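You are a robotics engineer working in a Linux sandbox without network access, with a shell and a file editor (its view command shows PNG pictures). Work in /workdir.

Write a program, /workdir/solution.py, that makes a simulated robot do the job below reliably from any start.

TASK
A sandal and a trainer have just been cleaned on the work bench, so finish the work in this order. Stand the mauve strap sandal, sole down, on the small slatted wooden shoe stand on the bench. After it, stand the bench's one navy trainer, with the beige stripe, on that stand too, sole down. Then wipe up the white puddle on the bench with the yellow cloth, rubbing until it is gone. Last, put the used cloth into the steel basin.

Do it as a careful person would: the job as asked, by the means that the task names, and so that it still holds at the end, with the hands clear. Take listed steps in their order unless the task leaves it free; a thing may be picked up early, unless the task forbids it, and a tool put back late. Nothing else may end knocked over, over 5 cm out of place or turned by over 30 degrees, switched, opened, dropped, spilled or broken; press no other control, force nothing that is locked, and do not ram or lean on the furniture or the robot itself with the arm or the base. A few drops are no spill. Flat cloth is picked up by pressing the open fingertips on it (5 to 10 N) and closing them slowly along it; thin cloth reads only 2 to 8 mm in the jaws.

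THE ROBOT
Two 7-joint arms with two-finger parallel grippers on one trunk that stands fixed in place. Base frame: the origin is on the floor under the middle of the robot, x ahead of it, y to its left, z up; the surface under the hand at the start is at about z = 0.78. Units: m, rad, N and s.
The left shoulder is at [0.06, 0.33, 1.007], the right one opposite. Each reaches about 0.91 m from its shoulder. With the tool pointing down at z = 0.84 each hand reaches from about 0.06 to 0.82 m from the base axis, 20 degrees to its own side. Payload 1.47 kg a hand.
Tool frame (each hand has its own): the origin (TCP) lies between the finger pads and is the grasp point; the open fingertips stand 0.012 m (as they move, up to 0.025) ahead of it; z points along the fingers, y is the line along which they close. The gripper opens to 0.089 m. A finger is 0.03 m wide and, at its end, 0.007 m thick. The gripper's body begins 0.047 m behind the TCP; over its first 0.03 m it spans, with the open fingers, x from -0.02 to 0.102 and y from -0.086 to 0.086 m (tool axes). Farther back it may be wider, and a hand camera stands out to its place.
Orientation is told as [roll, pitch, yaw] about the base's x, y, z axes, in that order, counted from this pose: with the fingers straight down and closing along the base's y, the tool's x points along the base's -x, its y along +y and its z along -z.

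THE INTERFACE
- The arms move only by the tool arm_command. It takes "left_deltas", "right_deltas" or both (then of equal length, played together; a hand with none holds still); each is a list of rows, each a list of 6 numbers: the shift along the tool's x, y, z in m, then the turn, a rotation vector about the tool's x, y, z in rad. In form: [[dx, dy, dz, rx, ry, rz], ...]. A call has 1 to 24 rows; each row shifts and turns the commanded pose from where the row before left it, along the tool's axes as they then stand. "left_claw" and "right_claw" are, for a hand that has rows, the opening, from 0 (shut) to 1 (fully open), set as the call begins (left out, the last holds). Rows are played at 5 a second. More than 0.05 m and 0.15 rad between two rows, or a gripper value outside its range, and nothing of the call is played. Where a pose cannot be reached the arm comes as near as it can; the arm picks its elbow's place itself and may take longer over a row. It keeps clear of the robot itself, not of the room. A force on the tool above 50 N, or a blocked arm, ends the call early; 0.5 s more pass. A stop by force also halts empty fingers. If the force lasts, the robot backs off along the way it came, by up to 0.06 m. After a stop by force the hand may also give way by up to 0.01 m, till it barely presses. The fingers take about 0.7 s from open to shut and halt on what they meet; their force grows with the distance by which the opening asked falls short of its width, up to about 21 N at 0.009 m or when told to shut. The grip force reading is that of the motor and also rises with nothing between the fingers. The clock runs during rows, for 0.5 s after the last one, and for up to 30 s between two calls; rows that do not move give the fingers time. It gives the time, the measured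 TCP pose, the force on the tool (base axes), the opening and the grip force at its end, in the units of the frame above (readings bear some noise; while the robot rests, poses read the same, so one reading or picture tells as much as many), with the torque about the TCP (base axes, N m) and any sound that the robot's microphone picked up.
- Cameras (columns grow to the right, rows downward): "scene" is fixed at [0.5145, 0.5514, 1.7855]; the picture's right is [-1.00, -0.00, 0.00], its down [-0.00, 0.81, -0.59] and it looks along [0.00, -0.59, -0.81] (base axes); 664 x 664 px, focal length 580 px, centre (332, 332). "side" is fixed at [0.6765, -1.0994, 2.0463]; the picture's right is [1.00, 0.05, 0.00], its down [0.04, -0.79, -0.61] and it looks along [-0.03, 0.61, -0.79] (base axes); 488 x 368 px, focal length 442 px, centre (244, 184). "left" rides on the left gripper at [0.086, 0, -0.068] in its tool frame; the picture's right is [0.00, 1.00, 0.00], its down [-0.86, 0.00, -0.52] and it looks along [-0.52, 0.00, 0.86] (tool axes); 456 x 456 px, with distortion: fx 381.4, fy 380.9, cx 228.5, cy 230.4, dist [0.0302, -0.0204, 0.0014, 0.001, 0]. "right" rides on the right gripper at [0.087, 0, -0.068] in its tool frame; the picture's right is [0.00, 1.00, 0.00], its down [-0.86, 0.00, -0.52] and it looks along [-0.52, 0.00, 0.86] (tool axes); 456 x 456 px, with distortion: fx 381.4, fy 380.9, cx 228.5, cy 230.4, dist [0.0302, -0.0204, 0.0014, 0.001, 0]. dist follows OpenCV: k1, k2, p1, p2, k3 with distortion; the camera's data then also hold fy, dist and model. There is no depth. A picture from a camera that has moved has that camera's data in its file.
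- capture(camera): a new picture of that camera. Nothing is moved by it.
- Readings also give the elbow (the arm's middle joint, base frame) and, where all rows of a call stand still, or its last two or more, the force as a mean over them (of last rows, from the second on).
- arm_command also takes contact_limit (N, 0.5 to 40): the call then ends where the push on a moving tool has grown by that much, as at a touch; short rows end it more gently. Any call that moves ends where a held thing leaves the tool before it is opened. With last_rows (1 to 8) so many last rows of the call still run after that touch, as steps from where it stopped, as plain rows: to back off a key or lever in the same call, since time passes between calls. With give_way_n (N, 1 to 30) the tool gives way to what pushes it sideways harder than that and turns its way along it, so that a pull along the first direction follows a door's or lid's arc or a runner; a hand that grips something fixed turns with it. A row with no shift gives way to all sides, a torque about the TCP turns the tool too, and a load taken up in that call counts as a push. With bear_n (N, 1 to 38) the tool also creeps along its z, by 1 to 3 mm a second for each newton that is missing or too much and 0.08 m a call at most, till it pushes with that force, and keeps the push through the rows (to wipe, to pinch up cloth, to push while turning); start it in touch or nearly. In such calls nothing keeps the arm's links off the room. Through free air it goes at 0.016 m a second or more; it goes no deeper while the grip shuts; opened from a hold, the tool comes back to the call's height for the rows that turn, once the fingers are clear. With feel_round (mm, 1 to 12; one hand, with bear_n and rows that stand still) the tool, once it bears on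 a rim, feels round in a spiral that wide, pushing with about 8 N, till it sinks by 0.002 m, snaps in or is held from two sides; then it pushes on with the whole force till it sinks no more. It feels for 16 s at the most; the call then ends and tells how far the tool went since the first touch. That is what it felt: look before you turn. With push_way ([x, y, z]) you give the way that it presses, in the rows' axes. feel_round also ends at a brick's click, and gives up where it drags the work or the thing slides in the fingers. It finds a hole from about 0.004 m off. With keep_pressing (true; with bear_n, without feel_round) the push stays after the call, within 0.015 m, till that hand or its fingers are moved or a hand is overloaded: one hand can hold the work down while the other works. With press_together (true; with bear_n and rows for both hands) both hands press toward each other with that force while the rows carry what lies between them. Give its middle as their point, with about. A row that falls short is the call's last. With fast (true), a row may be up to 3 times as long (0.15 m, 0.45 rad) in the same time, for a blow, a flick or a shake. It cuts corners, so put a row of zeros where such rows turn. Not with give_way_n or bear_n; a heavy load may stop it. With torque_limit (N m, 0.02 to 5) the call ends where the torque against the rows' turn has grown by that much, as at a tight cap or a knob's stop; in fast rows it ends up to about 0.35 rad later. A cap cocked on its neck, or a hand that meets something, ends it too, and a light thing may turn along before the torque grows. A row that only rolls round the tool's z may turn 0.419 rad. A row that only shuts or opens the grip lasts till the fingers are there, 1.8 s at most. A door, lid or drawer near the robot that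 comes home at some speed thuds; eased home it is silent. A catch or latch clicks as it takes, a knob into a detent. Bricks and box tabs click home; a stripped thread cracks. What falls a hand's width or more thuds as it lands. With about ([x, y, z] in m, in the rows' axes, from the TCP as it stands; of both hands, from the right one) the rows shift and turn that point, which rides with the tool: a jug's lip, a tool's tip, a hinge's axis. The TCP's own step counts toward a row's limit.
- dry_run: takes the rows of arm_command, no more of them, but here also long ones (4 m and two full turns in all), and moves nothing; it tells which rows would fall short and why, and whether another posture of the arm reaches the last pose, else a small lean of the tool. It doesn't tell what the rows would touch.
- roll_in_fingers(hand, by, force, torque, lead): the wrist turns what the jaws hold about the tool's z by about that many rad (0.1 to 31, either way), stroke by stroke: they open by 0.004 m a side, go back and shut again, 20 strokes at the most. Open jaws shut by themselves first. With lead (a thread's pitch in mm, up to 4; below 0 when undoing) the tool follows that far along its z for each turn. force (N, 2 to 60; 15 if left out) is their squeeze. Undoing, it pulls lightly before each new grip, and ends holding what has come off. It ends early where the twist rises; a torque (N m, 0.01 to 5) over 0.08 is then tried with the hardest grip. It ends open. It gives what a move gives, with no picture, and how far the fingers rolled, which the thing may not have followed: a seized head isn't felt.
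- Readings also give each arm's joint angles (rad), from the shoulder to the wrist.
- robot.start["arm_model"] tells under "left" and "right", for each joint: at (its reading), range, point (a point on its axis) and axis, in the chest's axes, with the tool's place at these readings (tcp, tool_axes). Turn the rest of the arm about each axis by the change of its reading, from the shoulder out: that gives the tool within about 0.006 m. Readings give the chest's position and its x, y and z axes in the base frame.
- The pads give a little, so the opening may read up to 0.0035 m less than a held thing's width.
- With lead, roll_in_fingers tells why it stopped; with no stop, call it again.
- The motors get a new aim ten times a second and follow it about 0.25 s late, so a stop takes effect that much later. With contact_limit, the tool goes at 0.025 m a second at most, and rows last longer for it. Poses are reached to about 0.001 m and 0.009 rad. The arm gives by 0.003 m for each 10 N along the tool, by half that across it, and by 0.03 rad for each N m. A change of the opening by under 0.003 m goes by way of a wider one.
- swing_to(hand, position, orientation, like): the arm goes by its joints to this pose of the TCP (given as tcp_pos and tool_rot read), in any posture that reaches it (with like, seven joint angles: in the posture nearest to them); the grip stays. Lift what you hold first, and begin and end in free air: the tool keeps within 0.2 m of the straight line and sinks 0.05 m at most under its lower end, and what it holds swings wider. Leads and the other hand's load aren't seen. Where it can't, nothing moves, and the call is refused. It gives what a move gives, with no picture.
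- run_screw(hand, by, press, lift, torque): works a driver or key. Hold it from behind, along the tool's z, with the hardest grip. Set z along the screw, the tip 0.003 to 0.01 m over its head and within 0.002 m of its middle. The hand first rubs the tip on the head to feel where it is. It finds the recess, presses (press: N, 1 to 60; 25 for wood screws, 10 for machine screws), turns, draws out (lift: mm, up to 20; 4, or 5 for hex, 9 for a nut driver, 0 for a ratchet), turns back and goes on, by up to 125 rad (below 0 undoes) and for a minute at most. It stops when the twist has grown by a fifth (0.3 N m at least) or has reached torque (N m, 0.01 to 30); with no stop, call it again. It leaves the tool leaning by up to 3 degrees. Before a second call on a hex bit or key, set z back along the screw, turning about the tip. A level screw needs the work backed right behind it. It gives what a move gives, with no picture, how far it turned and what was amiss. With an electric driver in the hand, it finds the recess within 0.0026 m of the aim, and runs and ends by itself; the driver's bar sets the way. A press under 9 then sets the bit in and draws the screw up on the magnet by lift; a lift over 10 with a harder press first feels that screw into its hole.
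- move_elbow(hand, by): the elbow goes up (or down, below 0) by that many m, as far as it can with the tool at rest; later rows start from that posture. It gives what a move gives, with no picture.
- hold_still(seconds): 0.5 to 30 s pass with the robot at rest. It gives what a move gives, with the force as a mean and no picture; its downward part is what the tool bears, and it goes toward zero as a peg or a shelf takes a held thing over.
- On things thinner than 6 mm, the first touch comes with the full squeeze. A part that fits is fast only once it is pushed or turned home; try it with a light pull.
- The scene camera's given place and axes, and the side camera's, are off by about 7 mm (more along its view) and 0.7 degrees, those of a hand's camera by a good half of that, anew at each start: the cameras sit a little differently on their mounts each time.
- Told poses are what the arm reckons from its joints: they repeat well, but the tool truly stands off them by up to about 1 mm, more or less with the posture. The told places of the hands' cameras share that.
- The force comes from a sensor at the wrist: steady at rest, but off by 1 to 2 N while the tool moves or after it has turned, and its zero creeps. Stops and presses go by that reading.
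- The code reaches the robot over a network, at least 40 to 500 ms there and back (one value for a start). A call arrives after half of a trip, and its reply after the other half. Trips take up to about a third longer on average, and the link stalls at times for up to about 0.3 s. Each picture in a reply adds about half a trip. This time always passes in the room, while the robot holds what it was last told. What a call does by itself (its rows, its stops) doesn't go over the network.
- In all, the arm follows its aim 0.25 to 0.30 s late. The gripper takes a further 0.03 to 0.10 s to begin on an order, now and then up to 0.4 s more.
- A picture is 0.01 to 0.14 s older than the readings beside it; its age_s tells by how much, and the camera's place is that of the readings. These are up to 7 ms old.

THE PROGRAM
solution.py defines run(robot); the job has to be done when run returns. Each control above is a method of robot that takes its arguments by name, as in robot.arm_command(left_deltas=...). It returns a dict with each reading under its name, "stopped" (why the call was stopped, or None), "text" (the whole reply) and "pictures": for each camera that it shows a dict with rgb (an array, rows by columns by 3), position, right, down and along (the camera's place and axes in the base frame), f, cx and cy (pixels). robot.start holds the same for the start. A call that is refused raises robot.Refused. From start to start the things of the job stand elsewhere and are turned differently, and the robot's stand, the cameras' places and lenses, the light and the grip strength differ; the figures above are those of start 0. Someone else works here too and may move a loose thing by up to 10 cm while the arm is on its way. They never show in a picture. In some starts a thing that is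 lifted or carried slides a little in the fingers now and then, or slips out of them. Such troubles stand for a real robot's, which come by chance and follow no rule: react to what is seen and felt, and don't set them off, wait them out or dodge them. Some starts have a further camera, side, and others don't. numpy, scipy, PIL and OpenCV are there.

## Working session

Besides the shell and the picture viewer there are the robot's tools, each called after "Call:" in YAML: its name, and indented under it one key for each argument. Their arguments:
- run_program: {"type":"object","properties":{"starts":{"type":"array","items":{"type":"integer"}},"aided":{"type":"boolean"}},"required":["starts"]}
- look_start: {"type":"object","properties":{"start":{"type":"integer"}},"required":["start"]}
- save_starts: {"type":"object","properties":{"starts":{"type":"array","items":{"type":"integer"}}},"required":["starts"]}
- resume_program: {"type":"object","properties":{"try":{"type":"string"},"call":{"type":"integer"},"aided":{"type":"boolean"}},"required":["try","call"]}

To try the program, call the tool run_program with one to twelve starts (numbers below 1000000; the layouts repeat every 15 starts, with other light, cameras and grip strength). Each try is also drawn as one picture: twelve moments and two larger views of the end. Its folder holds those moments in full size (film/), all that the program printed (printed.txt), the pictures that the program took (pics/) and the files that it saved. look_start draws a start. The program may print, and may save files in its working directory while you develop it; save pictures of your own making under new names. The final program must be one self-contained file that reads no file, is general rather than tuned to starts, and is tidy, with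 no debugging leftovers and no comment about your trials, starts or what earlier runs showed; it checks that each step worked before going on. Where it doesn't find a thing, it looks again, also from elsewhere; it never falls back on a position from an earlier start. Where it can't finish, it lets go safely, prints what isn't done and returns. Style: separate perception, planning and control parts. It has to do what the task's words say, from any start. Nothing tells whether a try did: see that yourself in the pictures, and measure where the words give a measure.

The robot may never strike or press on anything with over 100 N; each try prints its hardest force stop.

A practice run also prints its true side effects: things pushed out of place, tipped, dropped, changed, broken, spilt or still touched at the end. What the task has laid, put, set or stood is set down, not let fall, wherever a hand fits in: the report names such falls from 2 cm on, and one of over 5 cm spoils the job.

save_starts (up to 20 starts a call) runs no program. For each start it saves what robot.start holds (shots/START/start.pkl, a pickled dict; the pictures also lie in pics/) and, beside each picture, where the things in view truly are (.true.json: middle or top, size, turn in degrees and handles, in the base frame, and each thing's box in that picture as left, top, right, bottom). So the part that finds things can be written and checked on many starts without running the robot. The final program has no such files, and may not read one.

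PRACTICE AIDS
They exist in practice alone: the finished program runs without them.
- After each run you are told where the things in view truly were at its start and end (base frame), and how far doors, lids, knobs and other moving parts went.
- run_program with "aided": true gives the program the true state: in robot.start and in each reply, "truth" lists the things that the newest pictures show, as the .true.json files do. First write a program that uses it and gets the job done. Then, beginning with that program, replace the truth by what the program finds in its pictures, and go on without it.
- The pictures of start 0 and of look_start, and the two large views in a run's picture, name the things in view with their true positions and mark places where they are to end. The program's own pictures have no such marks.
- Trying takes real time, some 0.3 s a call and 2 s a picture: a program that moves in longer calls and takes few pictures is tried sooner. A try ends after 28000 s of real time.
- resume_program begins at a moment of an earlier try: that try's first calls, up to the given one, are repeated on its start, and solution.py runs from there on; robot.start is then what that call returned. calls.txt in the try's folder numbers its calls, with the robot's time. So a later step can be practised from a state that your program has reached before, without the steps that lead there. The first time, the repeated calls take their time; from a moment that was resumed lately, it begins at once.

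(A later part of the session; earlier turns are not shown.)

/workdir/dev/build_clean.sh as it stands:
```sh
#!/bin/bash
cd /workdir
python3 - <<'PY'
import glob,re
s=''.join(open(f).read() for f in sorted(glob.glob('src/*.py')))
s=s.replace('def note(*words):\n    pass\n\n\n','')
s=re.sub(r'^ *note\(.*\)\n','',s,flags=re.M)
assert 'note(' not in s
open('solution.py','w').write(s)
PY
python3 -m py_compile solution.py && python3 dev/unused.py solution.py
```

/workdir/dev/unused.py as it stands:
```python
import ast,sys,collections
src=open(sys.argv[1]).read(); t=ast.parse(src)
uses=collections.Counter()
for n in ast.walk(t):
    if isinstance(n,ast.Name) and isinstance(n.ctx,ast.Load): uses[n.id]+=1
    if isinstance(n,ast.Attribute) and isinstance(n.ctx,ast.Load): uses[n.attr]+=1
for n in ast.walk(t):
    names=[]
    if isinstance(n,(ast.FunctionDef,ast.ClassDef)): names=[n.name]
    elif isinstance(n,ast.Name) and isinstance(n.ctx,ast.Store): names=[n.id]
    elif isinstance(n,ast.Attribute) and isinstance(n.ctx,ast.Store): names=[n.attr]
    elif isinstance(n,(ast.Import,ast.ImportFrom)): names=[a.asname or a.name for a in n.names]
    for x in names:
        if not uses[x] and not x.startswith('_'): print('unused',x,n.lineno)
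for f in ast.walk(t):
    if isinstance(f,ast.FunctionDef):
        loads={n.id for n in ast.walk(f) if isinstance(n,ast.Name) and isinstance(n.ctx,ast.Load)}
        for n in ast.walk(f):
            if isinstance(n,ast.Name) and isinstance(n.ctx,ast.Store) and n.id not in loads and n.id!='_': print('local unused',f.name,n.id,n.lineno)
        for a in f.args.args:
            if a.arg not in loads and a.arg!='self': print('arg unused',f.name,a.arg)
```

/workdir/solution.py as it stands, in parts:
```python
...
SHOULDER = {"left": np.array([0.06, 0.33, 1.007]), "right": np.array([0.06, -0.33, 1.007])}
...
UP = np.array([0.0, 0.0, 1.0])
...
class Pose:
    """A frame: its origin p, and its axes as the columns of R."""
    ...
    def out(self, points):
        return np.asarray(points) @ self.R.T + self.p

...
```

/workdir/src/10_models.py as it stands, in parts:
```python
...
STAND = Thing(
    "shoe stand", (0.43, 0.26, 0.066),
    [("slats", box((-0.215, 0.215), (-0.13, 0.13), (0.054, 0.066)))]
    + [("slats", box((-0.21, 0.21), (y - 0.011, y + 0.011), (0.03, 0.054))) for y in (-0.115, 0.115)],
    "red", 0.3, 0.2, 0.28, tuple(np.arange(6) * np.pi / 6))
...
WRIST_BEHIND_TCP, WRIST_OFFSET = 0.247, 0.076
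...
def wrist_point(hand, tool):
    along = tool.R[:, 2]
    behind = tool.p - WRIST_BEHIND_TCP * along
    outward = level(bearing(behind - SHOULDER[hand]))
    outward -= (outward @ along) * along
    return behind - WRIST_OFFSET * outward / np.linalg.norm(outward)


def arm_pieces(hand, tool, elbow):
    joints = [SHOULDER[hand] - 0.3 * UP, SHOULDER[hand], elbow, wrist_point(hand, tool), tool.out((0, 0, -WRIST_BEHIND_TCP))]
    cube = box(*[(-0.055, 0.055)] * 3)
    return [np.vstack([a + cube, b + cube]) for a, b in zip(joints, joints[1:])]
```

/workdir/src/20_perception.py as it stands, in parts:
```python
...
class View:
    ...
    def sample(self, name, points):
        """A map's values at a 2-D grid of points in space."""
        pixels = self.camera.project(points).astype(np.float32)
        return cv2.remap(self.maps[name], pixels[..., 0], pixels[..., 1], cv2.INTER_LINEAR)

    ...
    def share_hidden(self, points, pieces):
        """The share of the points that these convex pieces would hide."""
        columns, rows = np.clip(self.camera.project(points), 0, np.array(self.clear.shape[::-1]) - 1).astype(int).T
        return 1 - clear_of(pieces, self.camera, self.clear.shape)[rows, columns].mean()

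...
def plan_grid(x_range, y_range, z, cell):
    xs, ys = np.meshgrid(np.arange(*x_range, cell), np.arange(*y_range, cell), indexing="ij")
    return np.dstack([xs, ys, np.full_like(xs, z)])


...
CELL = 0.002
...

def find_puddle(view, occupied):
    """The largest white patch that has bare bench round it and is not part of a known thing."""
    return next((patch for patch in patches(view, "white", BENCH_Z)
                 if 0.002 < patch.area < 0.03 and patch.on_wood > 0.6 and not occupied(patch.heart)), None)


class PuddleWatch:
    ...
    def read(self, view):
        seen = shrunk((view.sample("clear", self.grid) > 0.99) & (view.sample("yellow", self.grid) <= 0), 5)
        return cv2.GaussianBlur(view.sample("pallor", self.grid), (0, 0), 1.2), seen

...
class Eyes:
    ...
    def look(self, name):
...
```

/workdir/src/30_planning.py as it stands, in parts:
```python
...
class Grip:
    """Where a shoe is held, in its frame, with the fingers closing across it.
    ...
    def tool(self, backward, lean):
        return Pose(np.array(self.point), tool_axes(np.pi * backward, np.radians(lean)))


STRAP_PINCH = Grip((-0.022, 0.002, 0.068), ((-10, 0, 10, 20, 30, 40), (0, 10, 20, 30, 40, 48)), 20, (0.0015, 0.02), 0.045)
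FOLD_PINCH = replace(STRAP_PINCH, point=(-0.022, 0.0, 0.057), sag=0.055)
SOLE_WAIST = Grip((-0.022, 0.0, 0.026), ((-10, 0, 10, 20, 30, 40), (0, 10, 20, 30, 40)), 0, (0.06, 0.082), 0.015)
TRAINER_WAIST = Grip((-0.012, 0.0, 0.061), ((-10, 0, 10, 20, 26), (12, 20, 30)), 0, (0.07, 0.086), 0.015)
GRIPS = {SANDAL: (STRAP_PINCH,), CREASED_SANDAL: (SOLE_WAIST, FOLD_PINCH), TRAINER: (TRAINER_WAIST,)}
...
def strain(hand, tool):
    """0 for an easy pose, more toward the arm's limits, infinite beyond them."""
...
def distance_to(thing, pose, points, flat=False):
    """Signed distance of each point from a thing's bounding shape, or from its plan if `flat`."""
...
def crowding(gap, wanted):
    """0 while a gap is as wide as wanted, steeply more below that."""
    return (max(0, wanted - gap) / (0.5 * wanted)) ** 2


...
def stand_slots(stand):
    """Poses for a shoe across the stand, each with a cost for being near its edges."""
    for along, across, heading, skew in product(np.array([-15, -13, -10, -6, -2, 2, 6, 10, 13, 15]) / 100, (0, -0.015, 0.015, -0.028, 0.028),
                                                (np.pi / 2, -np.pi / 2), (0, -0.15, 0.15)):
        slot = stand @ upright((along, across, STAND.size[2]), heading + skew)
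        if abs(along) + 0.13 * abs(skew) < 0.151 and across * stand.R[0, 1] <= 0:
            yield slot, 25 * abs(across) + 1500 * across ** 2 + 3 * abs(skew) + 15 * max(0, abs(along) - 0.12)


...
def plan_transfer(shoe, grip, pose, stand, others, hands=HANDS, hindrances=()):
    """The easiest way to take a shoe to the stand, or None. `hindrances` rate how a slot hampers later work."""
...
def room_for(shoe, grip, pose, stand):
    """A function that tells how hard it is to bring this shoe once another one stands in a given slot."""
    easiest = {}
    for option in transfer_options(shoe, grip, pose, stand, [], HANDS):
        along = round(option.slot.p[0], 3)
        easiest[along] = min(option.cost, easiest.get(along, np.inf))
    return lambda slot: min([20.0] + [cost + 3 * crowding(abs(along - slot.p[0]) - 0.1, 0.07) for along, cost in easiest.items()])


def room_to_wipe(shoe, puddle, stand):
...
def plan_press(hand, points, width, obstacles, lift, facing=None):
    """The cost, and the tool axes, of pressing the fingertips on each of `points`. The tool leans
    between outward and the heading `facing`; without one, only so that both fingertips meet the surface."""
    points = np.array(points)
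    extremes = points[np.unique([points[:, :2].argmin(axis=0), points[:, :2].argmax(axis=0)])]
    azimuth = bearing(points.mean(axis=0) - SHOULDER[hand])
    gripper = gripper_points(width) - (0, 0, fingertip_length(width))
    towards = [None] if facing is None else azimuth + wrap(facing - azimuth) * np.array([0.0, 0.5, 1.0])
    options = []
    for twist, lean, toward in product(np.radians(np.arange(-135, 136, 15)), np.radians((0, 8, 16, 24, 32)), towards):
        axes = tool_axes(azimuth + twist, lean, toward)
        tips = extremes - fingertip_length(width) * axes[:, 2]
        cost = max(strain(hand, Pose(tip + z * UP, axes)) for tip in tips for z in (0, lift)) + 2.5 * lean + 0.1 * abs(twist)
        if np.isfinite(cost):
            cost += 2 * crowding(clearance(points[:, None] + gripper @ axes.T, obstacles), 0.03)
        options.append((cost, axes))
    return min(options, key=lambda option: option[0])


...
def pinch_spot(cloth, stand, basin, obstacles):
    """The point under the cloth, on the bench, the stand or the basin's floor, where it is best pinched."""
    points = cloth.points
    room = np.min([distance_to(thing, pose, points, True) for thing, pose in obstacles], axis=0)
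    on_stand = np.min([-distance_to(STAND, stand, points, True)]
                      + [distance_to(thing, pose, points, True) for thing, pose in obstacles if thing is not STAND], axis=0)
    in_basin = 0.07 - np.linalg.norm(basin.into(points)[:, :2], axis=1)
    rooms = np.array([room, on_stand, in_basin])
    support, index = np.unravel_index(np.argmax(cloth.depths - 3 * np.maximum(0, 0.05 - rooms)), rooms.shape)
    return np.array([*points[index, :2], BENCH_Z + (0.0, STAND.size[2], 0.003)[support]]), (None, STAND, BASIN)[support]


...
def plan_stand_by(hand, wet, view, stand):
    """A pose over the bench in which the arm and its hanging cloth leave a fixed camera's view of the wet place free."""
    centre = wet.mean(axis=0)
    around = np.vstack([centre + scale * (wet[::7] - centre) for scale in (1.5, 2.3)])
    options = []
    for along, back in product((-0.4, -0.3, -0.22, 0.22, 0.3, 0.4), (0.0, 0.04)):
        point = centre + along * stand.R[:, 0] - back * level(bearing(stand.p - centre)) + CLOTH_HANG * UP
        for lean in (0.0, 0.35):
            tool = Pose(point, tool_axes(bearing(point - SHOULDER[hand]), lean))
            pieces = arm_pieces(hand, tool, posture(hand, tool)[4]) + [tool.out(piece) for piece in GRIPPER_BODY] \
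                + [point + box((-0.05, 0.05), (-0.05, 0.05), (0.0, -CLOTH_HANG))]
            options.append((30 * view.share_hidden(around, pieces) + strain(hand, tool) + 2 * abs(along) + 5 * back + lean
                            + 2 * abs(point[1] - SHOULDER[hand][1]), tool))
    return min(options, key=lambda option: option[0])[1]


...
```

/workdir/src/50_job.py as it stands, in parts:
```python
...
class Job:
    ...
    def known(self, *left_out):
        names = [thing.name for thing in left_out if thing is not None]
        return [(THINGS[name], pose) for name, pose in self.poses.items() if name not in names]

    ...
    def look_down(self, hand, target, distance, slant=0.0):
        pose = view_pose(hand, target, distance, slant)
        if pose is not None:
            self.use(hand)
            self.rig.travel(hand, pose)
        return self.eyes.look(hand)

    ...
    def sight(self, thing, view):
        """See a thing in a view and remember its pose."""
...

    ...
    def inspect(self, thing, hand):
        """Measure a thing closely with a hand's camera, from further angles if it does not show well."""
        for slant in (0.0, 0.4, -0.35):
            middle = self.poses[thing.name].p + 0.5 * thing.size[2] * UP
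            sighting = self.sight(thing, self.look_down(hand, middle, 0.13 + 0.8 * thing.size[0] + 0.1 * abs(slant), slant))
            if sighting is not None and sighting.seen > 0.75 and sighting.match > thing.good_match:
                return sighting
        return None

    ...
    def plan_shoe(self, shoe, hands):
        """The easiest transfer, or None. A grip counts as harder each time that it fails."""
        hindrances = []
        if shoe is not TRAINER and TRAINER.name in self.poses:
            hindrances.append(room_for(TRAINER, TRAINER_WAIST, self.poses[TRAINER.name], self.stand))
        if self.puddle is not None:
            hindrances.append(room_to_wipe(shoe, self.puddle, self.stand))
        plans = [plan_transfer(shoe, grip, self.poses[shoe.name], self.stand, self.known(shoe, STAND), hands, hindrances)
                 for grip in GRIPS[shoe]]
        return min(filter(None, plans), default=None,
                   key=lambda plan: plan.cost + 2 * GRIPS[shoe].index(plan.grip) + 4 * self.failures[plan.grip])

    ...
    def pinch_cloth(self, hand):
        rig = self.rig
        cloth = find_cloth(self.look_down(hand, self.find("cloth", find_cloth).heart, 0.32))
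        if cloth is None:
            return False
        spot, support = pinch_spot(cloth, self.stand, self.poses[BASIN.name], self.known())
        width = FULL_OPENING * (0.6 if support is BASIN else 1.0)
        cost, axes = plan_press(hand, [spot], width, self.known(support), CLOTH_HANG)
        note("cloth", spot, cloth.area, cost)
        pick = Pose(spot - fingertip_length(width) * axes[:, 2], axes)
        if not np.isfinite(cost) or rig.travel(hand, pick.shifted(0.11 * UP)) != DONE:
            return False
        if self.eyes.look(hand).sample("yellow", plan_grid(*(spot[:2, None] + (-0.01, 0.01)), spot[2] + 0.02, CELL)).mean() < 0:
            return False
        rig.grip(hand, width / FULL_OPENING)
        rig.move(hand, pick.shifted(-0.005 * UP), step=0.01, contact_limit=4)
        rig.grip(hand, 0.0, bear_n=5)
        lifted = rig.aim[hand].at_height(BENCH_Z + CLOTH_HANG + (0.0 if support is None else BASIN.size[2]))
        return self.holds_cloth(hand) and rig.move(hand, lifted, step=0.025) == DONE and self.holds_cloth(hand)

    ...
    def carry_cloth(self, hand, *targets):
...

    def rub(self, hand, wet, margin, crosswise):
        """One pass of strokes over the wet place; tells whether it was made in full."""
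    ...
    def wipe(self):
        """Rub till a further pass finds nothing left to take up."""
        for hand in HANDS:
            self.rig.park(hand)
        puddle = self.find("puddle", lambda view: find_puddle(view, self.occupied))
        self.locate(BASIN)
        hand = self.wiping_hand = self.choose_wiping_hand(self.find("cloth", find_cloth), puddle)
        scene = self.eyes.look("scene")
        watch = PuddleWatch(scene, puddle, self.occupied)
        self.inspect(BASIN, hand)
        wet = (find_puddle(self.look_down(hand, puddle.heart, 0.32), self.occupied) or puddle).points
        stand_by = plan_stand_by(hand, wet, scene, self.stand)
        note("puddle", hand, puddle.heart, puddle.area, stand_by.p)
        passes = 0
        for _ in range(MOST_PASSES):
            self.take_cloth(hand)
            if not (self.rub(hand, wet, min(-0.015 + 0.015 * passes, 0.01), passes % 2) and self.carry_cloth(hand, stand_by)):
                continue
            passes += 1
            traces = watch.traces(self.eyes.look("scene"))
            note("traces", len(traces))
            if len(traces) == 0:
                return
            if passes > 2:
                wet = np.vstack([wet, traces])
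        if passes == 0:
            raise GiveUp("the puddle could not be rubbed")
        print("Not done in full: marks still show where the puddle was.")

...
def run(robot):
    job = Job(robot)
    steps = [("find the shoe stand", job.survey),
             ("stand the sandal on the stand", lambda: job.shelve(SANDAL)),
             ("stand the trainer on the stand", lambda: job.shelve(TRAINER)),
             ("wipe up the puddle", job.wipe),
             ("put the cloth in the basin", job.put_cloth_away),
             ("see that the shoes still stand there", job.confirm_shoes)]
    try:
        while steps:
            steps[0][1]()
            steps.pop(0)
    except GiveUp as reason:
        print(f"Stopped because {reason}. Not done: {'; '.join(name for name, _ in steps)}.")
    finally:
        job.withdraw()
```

```bash
cd /workdir && cp -r src dev/src_before_tidy && python3 - <<'EOF'
def sub(f,a,b):
    s=open(f).read(); assert s.count(a)==1,(f,a,s.count(a)); open(f,'w').write(s.replace(a,b))
M,Pe,P,J='src/10_models.py','src/20_perception.py','src/30_planning.py','src/50_job.py'
sub(M,'''    joints = [SHOULDER[hand] - 0.3 * UP, SHOULDER[hand], elbow, wrist_point(hand, tool), tool.out((0, 0, -WRIST_BEHIND_TCP))]
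''','''    joints = [SHOULDER[hand] - 0.3 * UP, SHOULDER[hand], elbow, wrist_point(hand, tool),
              tool.out((0, 0, -WRIST_BEHIND_TCP))]
''')
sub(P,'''STRAP_PINCH = Grip((-0.022, 0.002, 0.068), ((-10, 0, 10, 20, 30, 40), (0, 10, 20, 30, 40, 48)), 20, (0.0015, 0.02), 0.045)
''','''STRAP_PINCH = Grip((-0.022, 0.002, 0.068), ((-10, 0, 10, 20, 30, 40), (0, 10, 20, 30, 40, 48)),
                   20, (0.0015, 0.02), 0.045)
''')
sub(P,'''    for along, across, heading, skew in product(np.array([-15, -13, -10, -6, -2, 2, 6, 10, 13, 15]) / 100, (0, -0.015, 0.015, -0.028, 0.028),
                                                (np.pi / 2, -np.pi / 2), (0, -0.15, 0.15)):
''','''    alongs = (-0.15, -0.13, -0.1, -0.06, -0.02, 0.02, 0.06, 0.1, 0.13, 0.15)
    acrosses = (0, -0.015, 0.015, -0.028, 0.028)
    for along, across, heading, skew in product(alongs, acrosses, (np.pi / 2, -np.pi / 2), (0, -0.15, 0.15)):
''')
sub(P,'''    return lambda slot: min([20.0] + [cost + 3 * crowding(abs(along - slot.p[0]) - 0.1, 0.07) for along, cost in easiest.items()])
''','''    return lambda slot: min([20.0] + [cost + 3 * crowding(abs(along - slot.p[0]) - 0.1, 0.07)
                                      for along, cost in easiest.items()])
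''')
sub(P,'''        cost = max(strain(hand, Pose(tip + z * UP, axes)) for tip in tips for z in (0, lift)) + 2.5 * lean + 0.1 * abs(twist)
''','''        cost = max(strain(hand, Pose(tip + z * UP, axes)) for tip in tips for z in (0, lift)) \\
            + 2.5 * lean + 0.1 * abs(twist)
''')
sub(P,'''    on_stand = np.min([-distance_to(STAND, stand, points, True)]
                      + [distance_to(thing, pose, points, True) for thing, pose in obstacles if thing is not STAND], axis=0)
''','''    off_others = [distance_to(thing, pose, points, True) for thing, pose in obstacles if thing is not STAND]
    on_stand = np.min([-distance_to(STAND, stand, points, True)] + off_others, axis=0)
''')
sub(P,'''    """A pose over the bench in which the arm and its hanging cloth leave a fixed camera's view of the wet place free."""
''','''    """A pose in which the arm and its hanging cloth leave a fixed camera's view of the wet place free."""
''')
sub(P,'''            options.append((30 * view.share_hidden(around, pieces) + strain(hand, tool) + 2 * abs(along) + 5 * back + lean
                            + 2 * abs(point[1] - SHOULDER[hand][1]), tool))
''','''            effort = strain(hand, tool) + 2 * abs(along) + 5 * back + lean + 2 * abs(point[1] - SHOULDER[hand][1])
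            options.append((30 * view.share_hidden(around, pieces) + effort, tool))
''')
sub(J,'''            sighting = self.sight(thing, self.look_down(hand, middle, 0.13 + 0.8 * thing.size[0] + 0.1 * abs(slant), slant))
''','''            distance = 0.13 + 0.8 * thing.size[0] + 0.1 * abs(slant)
            sighting = self.sight(thing, self.look_down(hand, middle, distance, slant))
''')
sub(J,'''        plans = [plan_transfer(shoe, grip, self.poses[shoe.name], self.stand, self.known(shoe, STAND), hands, hindrances)
                 for grip in GRIPS[shoe]]
''','''        pose, others = self.poses[shoe.name], self.known(shoe, STAND)
        plans = [plan_transfer(shoe, grip, pose, self.stand, others, hands, hindrances) for grip in GRIPS[shoe]]
''')
sub(J,'''        if self.eyes.look(hand).sample("yellow", plan_grid(*(spot[:2, None] + (-0.01, 0.01)), spot[2] + 0.02, CELL)).mean() < 0:
''','''        if not cloth_lies_at(self.eyes.look(hand), spot):
''')
sub(Pe,'''def find_puddle(view, occupied):''','''def cloth_lies_at(view, spot):
    return view.sample("yellow", plan_grid(*(spot[:2, None] + (-0.02, 0.02)), spot[2] + 0.02, CELL)).mean() > 0


def find_puddle(view, occupied):''')
sub(J,'''            if not (self.rub(hand, wet, min(-0.015 + 0.015 * passes, 0.01), passes % 2) and self.carry_cloth(hand, stand_by)):
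''','''            margin = min(0.015 * (passes - 1), 0.01)
            if not (self.rub(hand, wet, margin, passes % 2) and self.carry_cloth(hand, stand_by)):
''')
sub(J,'''    except GiveUp as reason:
''','''    except (GiveUp, robot.Refused) as reason:
''')
EOF
awk 'length>120 {print FILENAME": "FNR": "length}' src/*.py; dev/build_clean.sh; grep -n -i "start [0-9]\|trial\|debug\|print\|open(" solution.py; cat dev/t_plan.py | head -40
```

```text
unused run 1447
410:            trial = Pose(pose.p + step * shift, turn(step * angle * UP) @ pose.R)
411:            value = view.evidence(thing, rest(trial))
413:                pose, best, improved = trial, value, True
722:def footprint(thing, pose):
730:    return np.linalg.norm(footprint(thing, after) - footprint(thing, before), axis=1).max()
798:        edge = footprint(shoe, hanging @ upright(-plan.hold.p))
814:        gap = clearance(footprint(shoe, slot), shelved, True)
875:    edge = footprint(shoe, pose)
1394:        print("Not done in full: marks still show where the puddle was.")
1460:        print(f"Stopped because {reason}. Not done: {'; '.join(name for name, _ in steps)}.")
from common import *
def f(w):
    if w is None: return 'None'
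    L=lambda h:np.degrees(swing_and_heading(h.R)[0][1])
    return f'{w.hand[0]} hd{np.degrees(swing_and_heading(w.hold.R)[1]):4.0f} ln{L(w.hold):4.0f}>{L(w.release):4.0f} slot {np.round(w.slot.p[:2],3)} {np.degrees(w.slot.heading):.0f} c{w.cost:.1f}'
for s in range(15):
    T=truth(s); st=true_pose(T,STAND); sa=true_pose(T,SANDAL); tr=true_pose(T,TRAINER); ba=true_pose(T,BASIN); t0=time.time(); pd=Patch(np.repeat(ring(0.05,0)+st.p+[-0.222,0.01,0],40,0),None,1)
    a=plan_transfer(SANDAL,STRAP_PINCH,sa,st,[(TRAINER,tr),(BASIN,ba)],hindrances=[room_for(TRAINER,TRAINER_WAIST,tr,st),room_to_wipe(SANDAL,pd,st)])
    b=plan_transfer(TRAINER,TRAINER_WAIST,tr,st,[(SANDAL,st@a.slot),(BASIN,ba)],hindrances=[room_to_wipe(TRAINER,pd,st)])
    ob=[(SANDAL,st@a.slot),(TRAINER,st@b.slot),(BASIN,ba),(STAND,st)]
    c=np.array(T['yellow cloth']['centre']); c[2]=BENCH_Z; pud=ring(0.05,0)+st.p+[-0.222,0.01,0]
    w=wiping_strokes(pud,0.015,0,st,ob); g=lambda r:f'{r[0]:.1f} {np.degrees(np.linalg.norm(swing_and_heading(r[1])[0])):.0f} {np.degrees(swing_and_heading(r[1])[1]):.0f}'
    d=plan_drop('right',ba)
    print(s,f(a),'|',f(b),'|',g(plan_press('right',[c],FULL_OPENING,ob,0.2)),'|',g(plan_press('right',along_strokes(w),0,ob,0.2,0.0)),'|',g((d[0],d[2].R)),np.round(d[2].p-ba.p,3),f'{time.time()-t0:.1f}s')
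```

```bash
cd /workdir && sed -i 's/trial = Pose(pose.p + step/moved = Pose(pose.p + step/; s/rest(trial))/rest(moved))/; s/pose, best, improved = trial, value, True/pose, best, improved = moved, value, True/' src/20_perception.py && dev/build_clean.sh && grep -c trial solution.py; cp solution.py dev/clean_v1.py; timeout 900 python3 dev/t_plan.py | cut -c1-200 | head -5
```

```text
unused run 1447
0
0 l hd 180 ln  10>  10 slot [-0.15  0.  ] -90 c1.9 | r hd   0 ln  -0>  -0 slot [0.13 0.  ] 90 c1.2 | 0.5 0 143 | 2.0 16 161 | 0.7 20 -15 [-0.007  0.002  0.045] 2.6s
1 l hd 180 ln  -0>  -0 slot [-0.15  0.  ] -90 c1.8 | l hd   0 ln  -0>  -0 slot [0.13 0.  ] 90 c1.2 | 0.2 0 142 | 1.5 16 166 | 0.7 20 6 [-0.007 -0.001  0.045] 2.1s
2 l hd 180 ln  10>  30 slot [-0.15  0.  ] -90 c3.3 | r hd   0 ln  -0>  -0 slot [ 0.13 -0.  ] 90 c1.2 | 0.8 0 136 | 2.3 16 112 | 1.4 30 -20 [-0.009  0.003  0.047] 2.3s
3 l hd 180 ln  10>  10 slot [-0.15  0.  ] -90 c2.3 | r hd   0 ln  -0>  -0 slot [ 0.13 -0.  ] 90 c1.2 | 0.8 0 144 | 2.2 16 151 | 0.0 0 -21 [0.   0.   0.04] 3.1s
4 l hd 180 ln  10>  30 slot [-0.15  0.  ] -90 c3.7 | r hd   0 ln -10> -10 slot [0.13 0.  ] 90 c1.7 | 0.5 0 138 | 1.9 16 155 | 0.0 0 -7 [0.   0.   0.04] 3.2s
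```

Call:
run_program:
  starts: [300,301,302,303,304,305,306,307,308,309,310,311]
  aided: false

```text
start 300: the program ran to its end; ended at 508 s after 166 calls; force stops 0; side effects: none; picture: runs/012_start300/film.png
truly, at the start (base frame, m): mauve sandal middle [0.595, 0.291, 0.798], turned 78.0 degrees; slatted shoe stand top [0.657, -0.025, 0.846], turned -90.0 degrees; navy trainer middle [0.4, 0.16, 0.836], turned -90.0 degrees; yellow cloth middle [0.425, -0.175, 0.796], its own corners [[0.345, -0.16, 0.781], [0.419, -0.229, 0.78], [0.522, -0.212, 0.815], [0.399, -0.127, 0.802]], 21% lying open; steel basin middle [0.74, -0.509, 0.819], turned -119.0 degrees; black school shoe middle [0.611, 0.587, 0.822], turned -89.0 degrees; black school shoe middle [0.622, 0.701, 0.823], turned -87.0 degrees; sandal toe strap middle [0.541, 0.302, 0.814], its own corners [[0.547, 0.252, 0.786], [0.567, 0.346, 0.786], [0.535, 0.352, 0.786], [0.516, 0.259, 0.786]], 70% lying open
truly, at the end (base frame, m): mauve sandal middle [0.659, 0.109, 0.864], turned 102.0 degrees; slatted shoe stand top [0.657, -0.025, 0.846], turned -90.0 degrees; navy trainer middle [0.659, -0.151, 0.902], turned -90.0 degrees; yellow cloth middle [0.748, -0.503, 0.806], its own corners [[0.824, -0.469, 0.795], [0.747, -0.499, 0.789], [0.694, -0.461, 0.785], [0.803, -0.564, 0.802]], 11% lying open; steel basin middle [0.74, -0.509, 0.819], turned -119.0 degrees; crumb of dried mud middle [0.506, -0.647, 0.787], turned 30.0 degrees
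truly, parts that move: light switch rocker turns from -7 (shut) to 7 (open) degrees: 7 at the start, 7 to 7 on the way, 7 at the end
Not done in full: marks still show where the puddle was.

start 301: the program ran to its end; ended at 234 s after 98 calls; force stops 0; side effects: none; picture: runs/012_start301/film.png
truly, at the start (base frame, m): mauve sandal middle [0.461, 0.556, 0.798], turned 81.0 degrees; slatted shoe stand top [0.607, 0.225, 0.846], turned -90.0 degrees; navy trainer middle [0.35, 0.41, 0.836], turned -90.0 degrees; yellow cloth middle [0.375, 0.075, 0.796], its own corners [[0.295, 0.09, 0.781], [0.369, 0.021, 0.78], [0.472, 0.038, 0.815], [0.349, 0.123, 0.802]], 21% lying open; steel basin middle [0.761, -0.252, 0.819], turned -153.0 degrees; crumb of dried mud middle [0.465, -0.32, 0.786], turned -50.0 degrees; slatted shoe stand middle [0.607, 0.225, 0.813], turned -90.0 degrees
truly, at the end (base frame, m): mauve sandal middle [0.612, 0.358, 0.864], turned 90.0 degrees; slatted shoe stand top [0.607, 0.225, 0.846], turned -90.0 degrees; navy trainer middle [0.605, 0.1, 0.902], turned -90.0 degrees; yellow cloth middle [0.767, -0.252, 0.804], its own corners [[0.794, -0.32, 0.786], [0.828, -0.216, 0.794], [0.735, -0.21, 0.784], [0.783, -0.286, 0.808]], 12% lying open; steel basin middle [0.761, -0.252, 0.819], turned -153.0 degrees
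truly, parts that move: small spray bottle trigger turns from 0 (shut) to 20 (open) degrees: -0 at the start, -0 to -0 on the way, -0 at the end; light switch rocker turns from -7 (shut) to 7 (open) degrees: 7 at the start, 7 to 7 on the way, 7 at the end

start 302: the program ran to its end; ended at 256 s after 99 calls; force stops 0; side effects: none; picture: runs/012_start302/film.png
truly, at the start (base frame, m): mauve sandal middle [0.597, 0.295, 0.798], turned 103.0 degrees; slatted shoe stand top [0.707, -0.175, 0.846], turned -90.0 degrees; navy trainer middle [0.45, 0.01, 0.836], turned -90.0 degrees; yellow cloth middle [0.475, -0.325, 0.796], its own corners [[0.395, -0.31, 0.781], [0.469, -0.379, 0.78], [0.572, -0.362, 0.815], [0.449, -0.277, 0.802]], 21% lying open; steel basin middle [0.779, -0.585, 0.819], turned 28.0 degrees
truly, at the end (base frame, m): mauve sandal middle [0.712, -0.039, 0.864], turned 91.0 degrees; slatted shoe stand top [0.707, -0.175, 0.846], turned -90.0 degrees; navy trainer middle [0.704, -0.3, 0.902], turned -89.0 degrees; yellow cloth middle [0.783, -0.585, 0.805], its own corners [[0.867, -0.629, 0.816], [0.78, -0.608, 0.785], [0.693, -0.554, 0.794], [0.796, -0.643, 0.807]], 12% lying open; steel basin middle [0.779, -0.585, 0.819], turned 28.0 degrees
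truly, parts that move: small spray bottle trigger turns from 0 (shut) to 20 (open) degrees: -0 at the start, -0 to -0 on the way, -0 at the end; light switch rocker turns from -7 (shut) to 7 (open) degrees: 7 at the start, 7 to 7 on the way, 7 at the end

start 303: the program ran to its end; ended at 250 s after 99 calls; force stops 0; side effects: none; picture: runs/012_start303/film.png
truly, at the start (base frame, m): mauve sandal middle [0.561, 0.224, 0.798], turned 91.0 degrees; slatted shoe stand top [0.657, -0.125, 0.846], turned -90.0 degrees; navy trainer middle [0.4, 0.06, 0.836], turned -90.0 degrees; yellow cloth middle [0.425, -0.275, 0.796], its own corners [[0.345, -0.26, 0.781], [0.419, -0.329, 0.78], [0.522, -0.312, 0.815], [0.399, -0.227, 0.802]], 21% lying open; steel basin middle [0.514, -0.505, 0.819], turned -1.0 degrees; sandal toe strap middle [0.506, 0.223, 0.814], its own corners [[0.523, 0.176, 0.786], [0.521, 0.271, 0.786], [0.489, 0.27, 0.786], [0.491, 0.175, 0.786]], 70% lying open; sandal instep strap middle [0.583, 0.217, 0.843], its own corners [[0.598, 0.185, 0.804], [0.597, 0.261, 0.804], [0.567, 0.261, 0.804], [0.568, 0.184, 0.804]], 53% lying open; sandal heel strap middle [0.644, 0.223, 0.818], its own corners [[0.602, 0.185, 0.807], [0.601, 0.262, 0.807], [0.601, 0.262, 0.829], [0.602, 0.185, 0.829]], 23% lying open
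truly, at the end (base frame, m): mauve sandal middle [0.656, 0.026, 0.864], turned 91.0 degrees; slatted shoe stand top [0.657, -0.125, 0.846], turned -90.0 degrees; navy trainer middle [0.657, -0.22, 0.902], turned -90.0 degrees; yellow cloth middle [0.523, -0.493, 0.804], its own corners [[0.611, -0.519, 0.809], [0.529, -0.538, 0.784], [0.449, -0.462, 0.784], [0.536, -0.55, 0.816]], 12% lying open; steel basin middle [0.514, -0.505, 0.819], turned -1.0 degrees

start 304: the program ran to its end; ended at 253 s after 101 calls; force stops 0; side effects: none; picture: runs/012_start304/film.png
truly, at the start (base frame, m): mauve sandal middle [0.591, 0.305, 0.798], turned 88.0 degrees; slatted shoe stand top [0.757, -0.025, 0.846], turned -90.0 degrees; navy trainer middle [0.5, 0.16, 0.836], turned -90.0 degrees; yellow cloth middle [0.525, -0.175, 0.796], its own corners [[0.445, -0.16, 0.781], [0.519, -0.229, 0.78], [0.622, -0.212, 0.815], [0.499, -0.127, 0.802]], 21% lying open; steel basin middle [0.626, -0.399, 0.819], turned 7.0 degrees; sandal toe strap middle [0.536, 0.307, 0.814], its own corners [[0.55, 0.259, 0.786], [0.554, 0.354, 0.786], [0.522, 0.355, 0.786], [0.518, 0.26, 0.786]], 70% lying open; sandal instep strap middle [0.612, 0.297, 0.843], its own corners [[0.626, 0.264, 0.804], [0.629, 0.34, 0.804], [0.599, 0.341, 0.804], [0.596, 0.265, 0.804]], 51% lying open
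truly, at the end (base frame, m): mauve sandal middle [0.765, 0.124, 0.864], turned 92.0 degrees; slatted shoe stand top [0.757, -0.025, 0.846], turned -90.0 degrees; navy trainer middle [0.752, -0.156, 0.902], turned -91.0 degrees; yellow cloth middle [0.627, -0.397, 0.804], its own corners [[0.683, -0.459, 0.789], [0.625, -0.422, 0.789], [0.587, -0.376, 0.788], [0.647, -0.434, 0.819]], 13% lying open; steel basin middle [0.626, -0.399, 0.819], turned 7.0 degrees
truly, parts that move: small spray bottle trigger turns from 0 (shut) to 20 (open) degrees: -0 at the start, -0 to -0 on the way, -0 at the end

start 305: the program ran to its end; ended at 225 s after 98 calls; force stops 0; side effects: none; picture: runs/012_start305/film.png
truly, at the start (base frame, m): mauve sandal middle [0.768, 0.291, 0.798], turned 99.0 degrees; slatted shoe stand top [0.857, -0.025, 0.846], turned -90.0 degrees; navy trainer middle [0.6, 0.16, 0.836], turned -90.0 degrees; yellow cloth middle [0.625, -0.175, 0.796], its own corners [[0.545, -0.161, 0.781], [0.619, -0.229, 0.78], [0.722, -0.212, 0.815], [0.599, -0.127, 0.802]], 21% lying open; steel basin middle [0.714, -0.407, 0.819], turned 179.0 degrees; black school shoe middle [0.811, 0.587, 0.822], turned -89.0 degrees; black school shoe middle [0.822, 0.701, 0.823], turned -87.0 degrees
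truly, at the end (base frame, m): mauve sandal middle [0.852, 0.107, 0.864], turned 84.0 degrees; slatted shoe stand top [0.857, -0.025, 0.846], turned -90.0 degrees; navy trainer middle [0.84, -0.167, 0.902], turned -91.0 degrees; yellow cloth middle [0.717, -0.401, 0.802], its own corners [[0.758, -0.469, 0.785], [0.756, -0.404, 0.786], [0.683, -0.369, 0.784], [0.735, -0.44, 0.816]], 14% lying open; steel basin middle [0.714, -0.407, 0.819], turned 179.0 degrees
truly, parts that move: small spray bottle trigger turns from 0 (shut) to 20 (open) degrees: -0 at the start, -0 to -0 on the way, -0 at the end

start 306: the program ran to its end; ended at 240 s after 99 calls; force stops 0; side effects: none; picture: runs/012_start306/film.png
truly, at the start (base frame, m): mauve sandal middle [0.467, 0.627, 0.798], turned -153.0 degrees; slatted shoe stand top [0.607, 0.225, 0.846], turned -90.0 degrees; navy trainer middle [0.35, 0.41, 0.836], turned -90.0 degrees; yellow cloth middle [0.375, 0.075, 0.796], its own corners [[0.295, 0.09, 0.781], [0.369, 0.021, 0.78], [0.472, 0.038, 0.815], [0.349, 0.123, 0.802]], 21% lying open; steel basin middle [0.793, -0.17, 0.819], turned 92.0 degrees; slatted shoe stand middle [0.607, 0.225, 0.813], turned -90.0 degrees; crumb of dried mud middle [0.465, -0.32, 0.786], turned -50.0 degrees; crumb of dried mud middle [0.478, -0.369, 0.785], turned -10.0 degrees; crumb of dried mud middle [0.456, -0.397, 0.787], turned 30.0 degrees
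truly, at the end (base frame, m): mauve sandal middle [0.607, 0.127, 0.864], turned 90.0 degrees; slatted shoe stand top [0.607, 0.225, 0.846], turned -90.0 degrees; navy trainer middle [0.608, 0.36, 0.902], turned -90.0 degrees; yellow cloth middle [0.802, -0.164, 0.803], its own corners [[0.891, -0.165, 0.814], [0.849, -0.16, 0.784], [0.736, -0.167, 0.784], [0.836, -0.209, 0.819]], 14% lying open; steel basin middle [0.793, -0.17, 0.819], turned 92.0 degrees
truly, parts that move: small spray bottle trigger turns from 0 (shut) to 20 (open) degrees: -0 at the start, -0 to -0 on the way, -0 at the end; light switch rocker turns from -7 (shut) to 7 (open) degrees: 7 at the start, 7 to 7 on the way, 7 at the end

start 307: the program ran to its end; ended at 234 s after 100 calls; force stops 0; side effects: none; picture: runs/012_start307/film.png
truly, at the start (base frame, m): mauve sandal middle [0.616, 0.183, 0.798], turned -99.0 degrees; slatted shoe stand top [0.707, -0.175, 0.846], turned -90.0 degrees; navy trainer middle [0.45, 0.01, 0.836], turned -90.0 degrees; yellow cloth middle [0.475, -0.325, 0.796], its own corners [[0.395, -0.31, 0.781], [0.469, -0.379, 0.78], [0.572, -0.362, 0.815], [0.449, -0.277, 0.802]], 21% lying open; steel basin middle [0.828, -0.595, 0.819], turned -131.0 degrees; black school shoe middle [0.661, 0.437, 0.822], turned -89.0 degrees; black school shoe middle [0.672, 0.551, 0.823], turned -87.0 degrees
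truly, at the end (base frame, m): mauve sandal middle [0.71, -0.022, 0.864], turned -85.0 degrees; slatted shoe stand top [0.707, -0.175, 0.846], turned -90.0 degrees; navy trainer middle [0.709, -0.303, 0.902], turned -90.0 degrees; yellow cloth middle [0.838, -0.594, 0.812], its own corners [[0.763, -0.565, 0.785], [0.86, -0.623, 0.792], [0.874, -0.541, 0.795], [0.805, -0.548, 0.831]], 12% lying open; steel basin middle [0.828, -0.595, 0.819], turned -131.0 degrees
truly, parts that move: small spray bottle trigger turns from 0 (shut) to 20 (open) degrees: -0 at the start, -0 to -0 on the way, -0 at the end; light switch rocker turns from -7 (shut) to 7 (open) degrees: 7 at the start, 7 to 7 on the way, 7 at the end

start 308: the program ran to its end; ended at 233 s after 98 calls; force stops 0; side effects: none; picture: runs/012_start308/film.png
truly, at the start (base frame, m): mauve sandal middle [0.75, 0.442, 0.798], turned 52.0 degrees; slatted shoe stand top [0.857, 0.075, 0.846], turned -90.0 degrees; navy trainer middle [0.6, 0.26, 0.836], turned -90.0 degrees; yellow cloth middle [0.625, -0.075, 0.796], its own corners [[0.545, -0.06, 0.781], [0.619, -0.129, 0.78], [0.722, -0.112, 0.815], [0.599, -0.027, 0.802]], 21% lying open; steel basin middle [0.8, -0.27, 0.819], turned -90.0 degrees
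truly, at the end (base frame, m): mauve sandal middle [0.854, 0.054, 0.864], turned 86.0 degrees; slatted shoe stand top [0.857, 0.075, 0.846], turned -90.0 degrees; navy trainer middle [0.843, 0.227, 0.902], turned -91.0 degrees; yellow cloth middle [0.803, -0.257, 0.804], its own corners [[0.855, -0.192, 0.804], [0.787, -0.275, 0.784], [0.76, -0.236, 0.785], [0.869, -0.289, 0.818]], 12% lying open; steel basin middle [0.8, -0.27, 0.819], turned -90.0 degrees
truly, parts that move: small spray bottle trigger turns from 0 (shut) to 20 (open) degrees: -0 at the start, -0 to -0 on the way, -0 at the end; right bench drawer slides from 0 (shut) to 320 (open) mm: 0 at the start, 0 to 0 on the way, 0 at the end

start 309: the program ran to its end; ended at 226 s after 98 calls; force stops 0; side effects: none; picture: runs/012_start309/film.png
truly, at the start (base frame, m): mauve sandal middle [0.54, 0.629, 0.798], turned 57.0 degrees; slatted shoe stand top [0.707, 0.225, 0.846], turned -90.0 degrees; navy trainer middle [0.45, 0.41, 0.836], turned -90.0 degrees; yellow cloth middle [0.475, 0.075, 0.796], its own corners [[0.395, 0.09, 0.781], [0.469, 0.021, 0.78], [0.572, 0.038, 0.815], [0.449, 0.123, 0.802]], 21% lying open; steel basin middle [0.769, -0.25, 0.819], turned -177.0 degrees; sandal toe strap middle [0.494, 0.659, 0.814], its own corners [[0.481, 0.61, 0.786], [0.533, 0.69, 0.786], [0.506, 0.707, 0.786], [0.454, 0.627, 0.786]], 72% lying open; sandal instep strap middle [0.554, 0.611, 0.844], its own corners [[0.549, 0.576, 0.804], [0.591, 0.64, 0.804], [0.565, 0.657, 0.804], [0.524, 0.592, 0.804]], 52% lying open; crumb of dried mud middle [0.565, -0.32, 0.786], turned -50.0 degrees
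truly, at the end (base frame, m): mauve sandal middle [0.708, 0.382, 0.864], turned 99.0 degrees; slatted shoe stand top [0.707, 0.225, 0.846], turned -90.0 degrees; navy trainer middle [0.704, 0.101, 0.902], turned -90.0 degrees; yellow cloth middle [0.778, -0.238, 0.804], its own corners [[0.834, -0.291, 0.785], [0.816, -0.241, 0.788], [0.743, -0.208, 0.785], [0.809, -0.281, 0.818]], 13% lying open; steel basin middle [0.769, -0.25, 0.819], turned -177.0 degrees
truly, parts that move: small spray bottle trigger turns from 0 (shut) to 20 (open) degrees: -0 at the start, -0 to -0 on the way, -0 at the end; light switch rocker turns from -7 (shut) to 7 (open) degrees: 7 at the start, 7 to 7 on the way, 7 at the end

start 310: the program ran to its end; ended at 287 s after 101 calls; force stops 0; side effects: none; picture: runs/012_start310/film.png
truly, at the start (base frame, m): mauve sandal middle [0.52, 0.435, 0.798], turned -76.0 degrees; slatted shoe stand top [0.657, -0.025, 0.846], turned -90.0 degrees; navy trainer middle [0.4, 0.16, 0.836], turned -90.0 degrees; yellow cloth middle [0.425, -0.175, 0.796], its own corners [[0.345, -0.16, 0.781], [0.419, -0.229, 0.78], [0.522, -0.212, 0.815], [0.399, -0.127, 0.802]], 21% lying open; steel basin middle [0.753, -0.496, 0.819], turned 124.0 degrees; sandal heel strap middle [0.439, 0.418, 0.818], its own corners [[0.471, 0.464, 0.807], [0.489, 0.39, 0.807], [0.489, 0.39, 0.829], [0.471, 0.464, 0.829]], 24% lying open; sandal instep strap middle [0.498, 0.437, 0.843], its own corners [[0.475, 0.465, 0.804], [0.493, 0.39, 0.804], [0.522, 0.398, 0.804], [0.504, 0.472, 0.804]], 51% lying open; slatted shoe stand middle [0.657, -0.025, 0.813], turned -90.0 degrees
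truly, at the end (base frame, m): mauve sandal middle [0.656, 0.105, 0.864], turned -89.0 degrees; slatted shoe stand top [0.657, -0.025, 0.846], turned -90.0 degrees; navy trainer middle [0.657, -0.149, 0.902], turned -90.0 degrees; yellow cloth middle [0.762, -0.498, 0.804], its own corners [[0.802, -0.565, 0.789], [0.801, -0.498, 0.794], [0.714, -0.462, 0.784], [0.758, -0.538, 0.824]], 12% lying open; steel basin middle [0.753, -0.496, 0.819], turned 124.0 degrees; crumb of dried mud middle [0.506, -0.647, 0.787], turned 30.0 degrees
truly, parts that move: small spray bottle trigger turns from 0 (shut) to 20 (open) degrees: -0 at the start, -0 to -0 on the way, -0 at the end; light switch rocker turns from -7 (shut) to 7 (open) degrees: 7 at the start, 7 to 7 on the way, 7 at the end

start 311: the program ran to its end; ended at 296 s after 115 calls; force stops 0; side effects: none; picture: runs/012_start311/film.png
truly, at the start (base frame, m): mauve sandal middle [0.598, 0.314, 0.798], turned -55.0 degrees; slatted shoe stand top [0.707, -0.075, 0.846], turned -90.0 degrees; navy trainer middle [0.45, 0.11, 0.836], turned -90.0 degrees; yellow cloth middle [0.475, -0.225, 0.796], its own corners [[0.395, -0.21, 0.781], [0.469, -0.279, 0.78], [0.572, -0.262, 0.815], [0.449, -0.177, 0.802]], 21% lying open; steel basin middle [0.615, -0.438, 0.819], turned 91.0 degrees; sandal heel strap middle [0.529, 0.268, 0.819], its own corners [[0.542, 0.323, 0.807], [0.586, 0.26, 0.807], [0.586, 0.26, 0.829], [0.542, 0.323, 0.829]], 25% lying open; sandal instep strap middle [0.576, 0.307, 0.843], its own corners [[0.545, 0.325, 0.804], [0.59, 0.263, 0.804], [0.614, 0.28, 0.804], [0.57, 0.343, 0.804]], 52% lying open
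truly, at the end (base frame, m): mauve sandal middle [0.705, 0.074, 0.864], turned -90.0 degrees; slatted shoe stand top [0.707, -0.075, 0.846], turned -90.0 degrees; navy trainer middle [0.708, -0.203, 0.902], turned -90.0 degrees; yellow cloth middle [0.621, -0.431, 0.803], its own corners [[0.71, -0.426, 0.803], [0.626, -0.473, 0.785], [0.561, -0.409, 0.791], [0.666, -0.478, 0.795]], 13% lying open; steel basin middle [0.615, -0.438, 0.819], turned 91.0 degrees
truly, parts that move: small spray bottle trigger turns from 0 (shut) to 20 (open) degrees: -0 at the start, -0 to -0 on the way, -0 at the end
```

```bash
cd /workdir && ls runs/012_start300 runs/012_start300/pics runs/012_start300/film | tr '\n' ' '; cat runs/012_start300/pics/$(ls runs/012_start300/pics | grep json | tail -1); cat dev/mont.py; head -30 runs/012_start300/calls.txt
```

```text
runs/012_start300: calls.txt film film.png pics printed.txt solution.py  runs/012_start300/film: 00_0s.png 01_30s.png 02_66s.png 03_99s.png 04_119s.png 05_165s.png 06_239s.png 07_317s.png 08_360s.png 09_423s.png 10_485s.png 11_508s.png  runs/012_start300/pics: 000_left.json 000_left.png 000_right.json 000_right.png 000_scene.json 000_scene.png 000_side.json 000_side.png 005_scene.json 005_scene.png 006_scene.json 006_scene.png 009_left.json 009_left.png 010_scene.json 010_scene.png 012_left.json 012_left.png 016_left.json 016_left.png 025_scene.json 025_scene.png 032_left.json 032_left.png 033_scene.json 033_scene.png 038_right.json 038_right.png 042_right.json 042_right.png 050_scene.json 050_scene.png 056_right.json 056_right.png 059_scene.json 059_scene.png 060_scene.json 060_scene.png 061_scene.json 061_scene.png 062_scene.json 062_scene.png 064_right.json 064_right.png 067_right.json 067_right.png 068_scene.json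 068_scene.png 070_right.json 070_right.png 074_right.json 074_right.png 090_scene.json 090_scene.png 103_scene.json 103_scene.png 116_scene.json 116_scene.png 129_scene.json 129_scene.png 142_scene.json 142_scene.png 155_scene.json 155_scene.png 167_scene.json 167_scene.png 179_scene.json 179_scene.png 191_scene.json 191_scene.png 193_scene.json 193_scene.png 199_right.json 199_right.png 201_scene.json 201_scene.png 202_scene.json 202_scene.png {"position": [0.9009, 0.8139, 1.6947], "right": [-0.8758, 0.4826, 0.0], "down": [0.3025, 0.5489, -0.7792], "along": [-0.3761, -0.6825, -0.6267], "f": 568.2, "cx": 332.0, "cy": 332.0, "age_s": 0.092}import sys, pickle
from PIL import Image
def mont(ims, out, cols=3, size=None):
    ims=[Image.fromarray(i) if not isinstance(i,Image.Image) else i for i in ims]
    w,h = size or ims[0].size
    rows=(len(ims)+cols-1)//cols
    m=Image.new('RGB',(w*cols,h*rows))
    for k,i in enumerate(ims): m.paste(i.resize((w,h),Image.LANCZOS) if i.size!=(w,h) else i,((k%cols)*w,(k//cols)*h))
    m.save(out)
if __name__=='__main__':
    P=pickle.load(open(sys.argv[1],'rb'))
    idx=eval(sys.argv[2]); cols=int(sys.argv[3]) if len(sys.argv)>3 else 3
    sz=int(sys.argv[4]) if len(sys.argv)>4 else 456
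    mont([P[i]['rgb'] for i in idx],'view/m.png',cols,(sz,sz))
1 4.1 s arm_command
2 9.7 s arm_command
3 12.8 s arm_command
4 13.1 s capture
5 14.1 s capture
6 19.3 s arm_command
7 19.6 s capture
8 22.6 s capture
9 26.6 s arm_command
10 26.9 s capture
11 29.9 s arm_command
12 31.8 s arm_command
13 32.0 s capture
14 33.8 s arm_command
15 37.1 s arm_command
16 42.9 s arm_command
17 44.7 s arm_command
18 48.1 s arm_command
19 48.4 s capture
20 54.0 s arm_command
21 55.6 s arm_command
22 57.6 s arm_command
23 59.8 s arm_command
24 60.1 s capture
25 60.7 s capture
26 65.8 s arm_command
27 71.4 s arm_command
28 71.7 s capture
29 75.8 s arm_command
30 77.6 s arm_command
```

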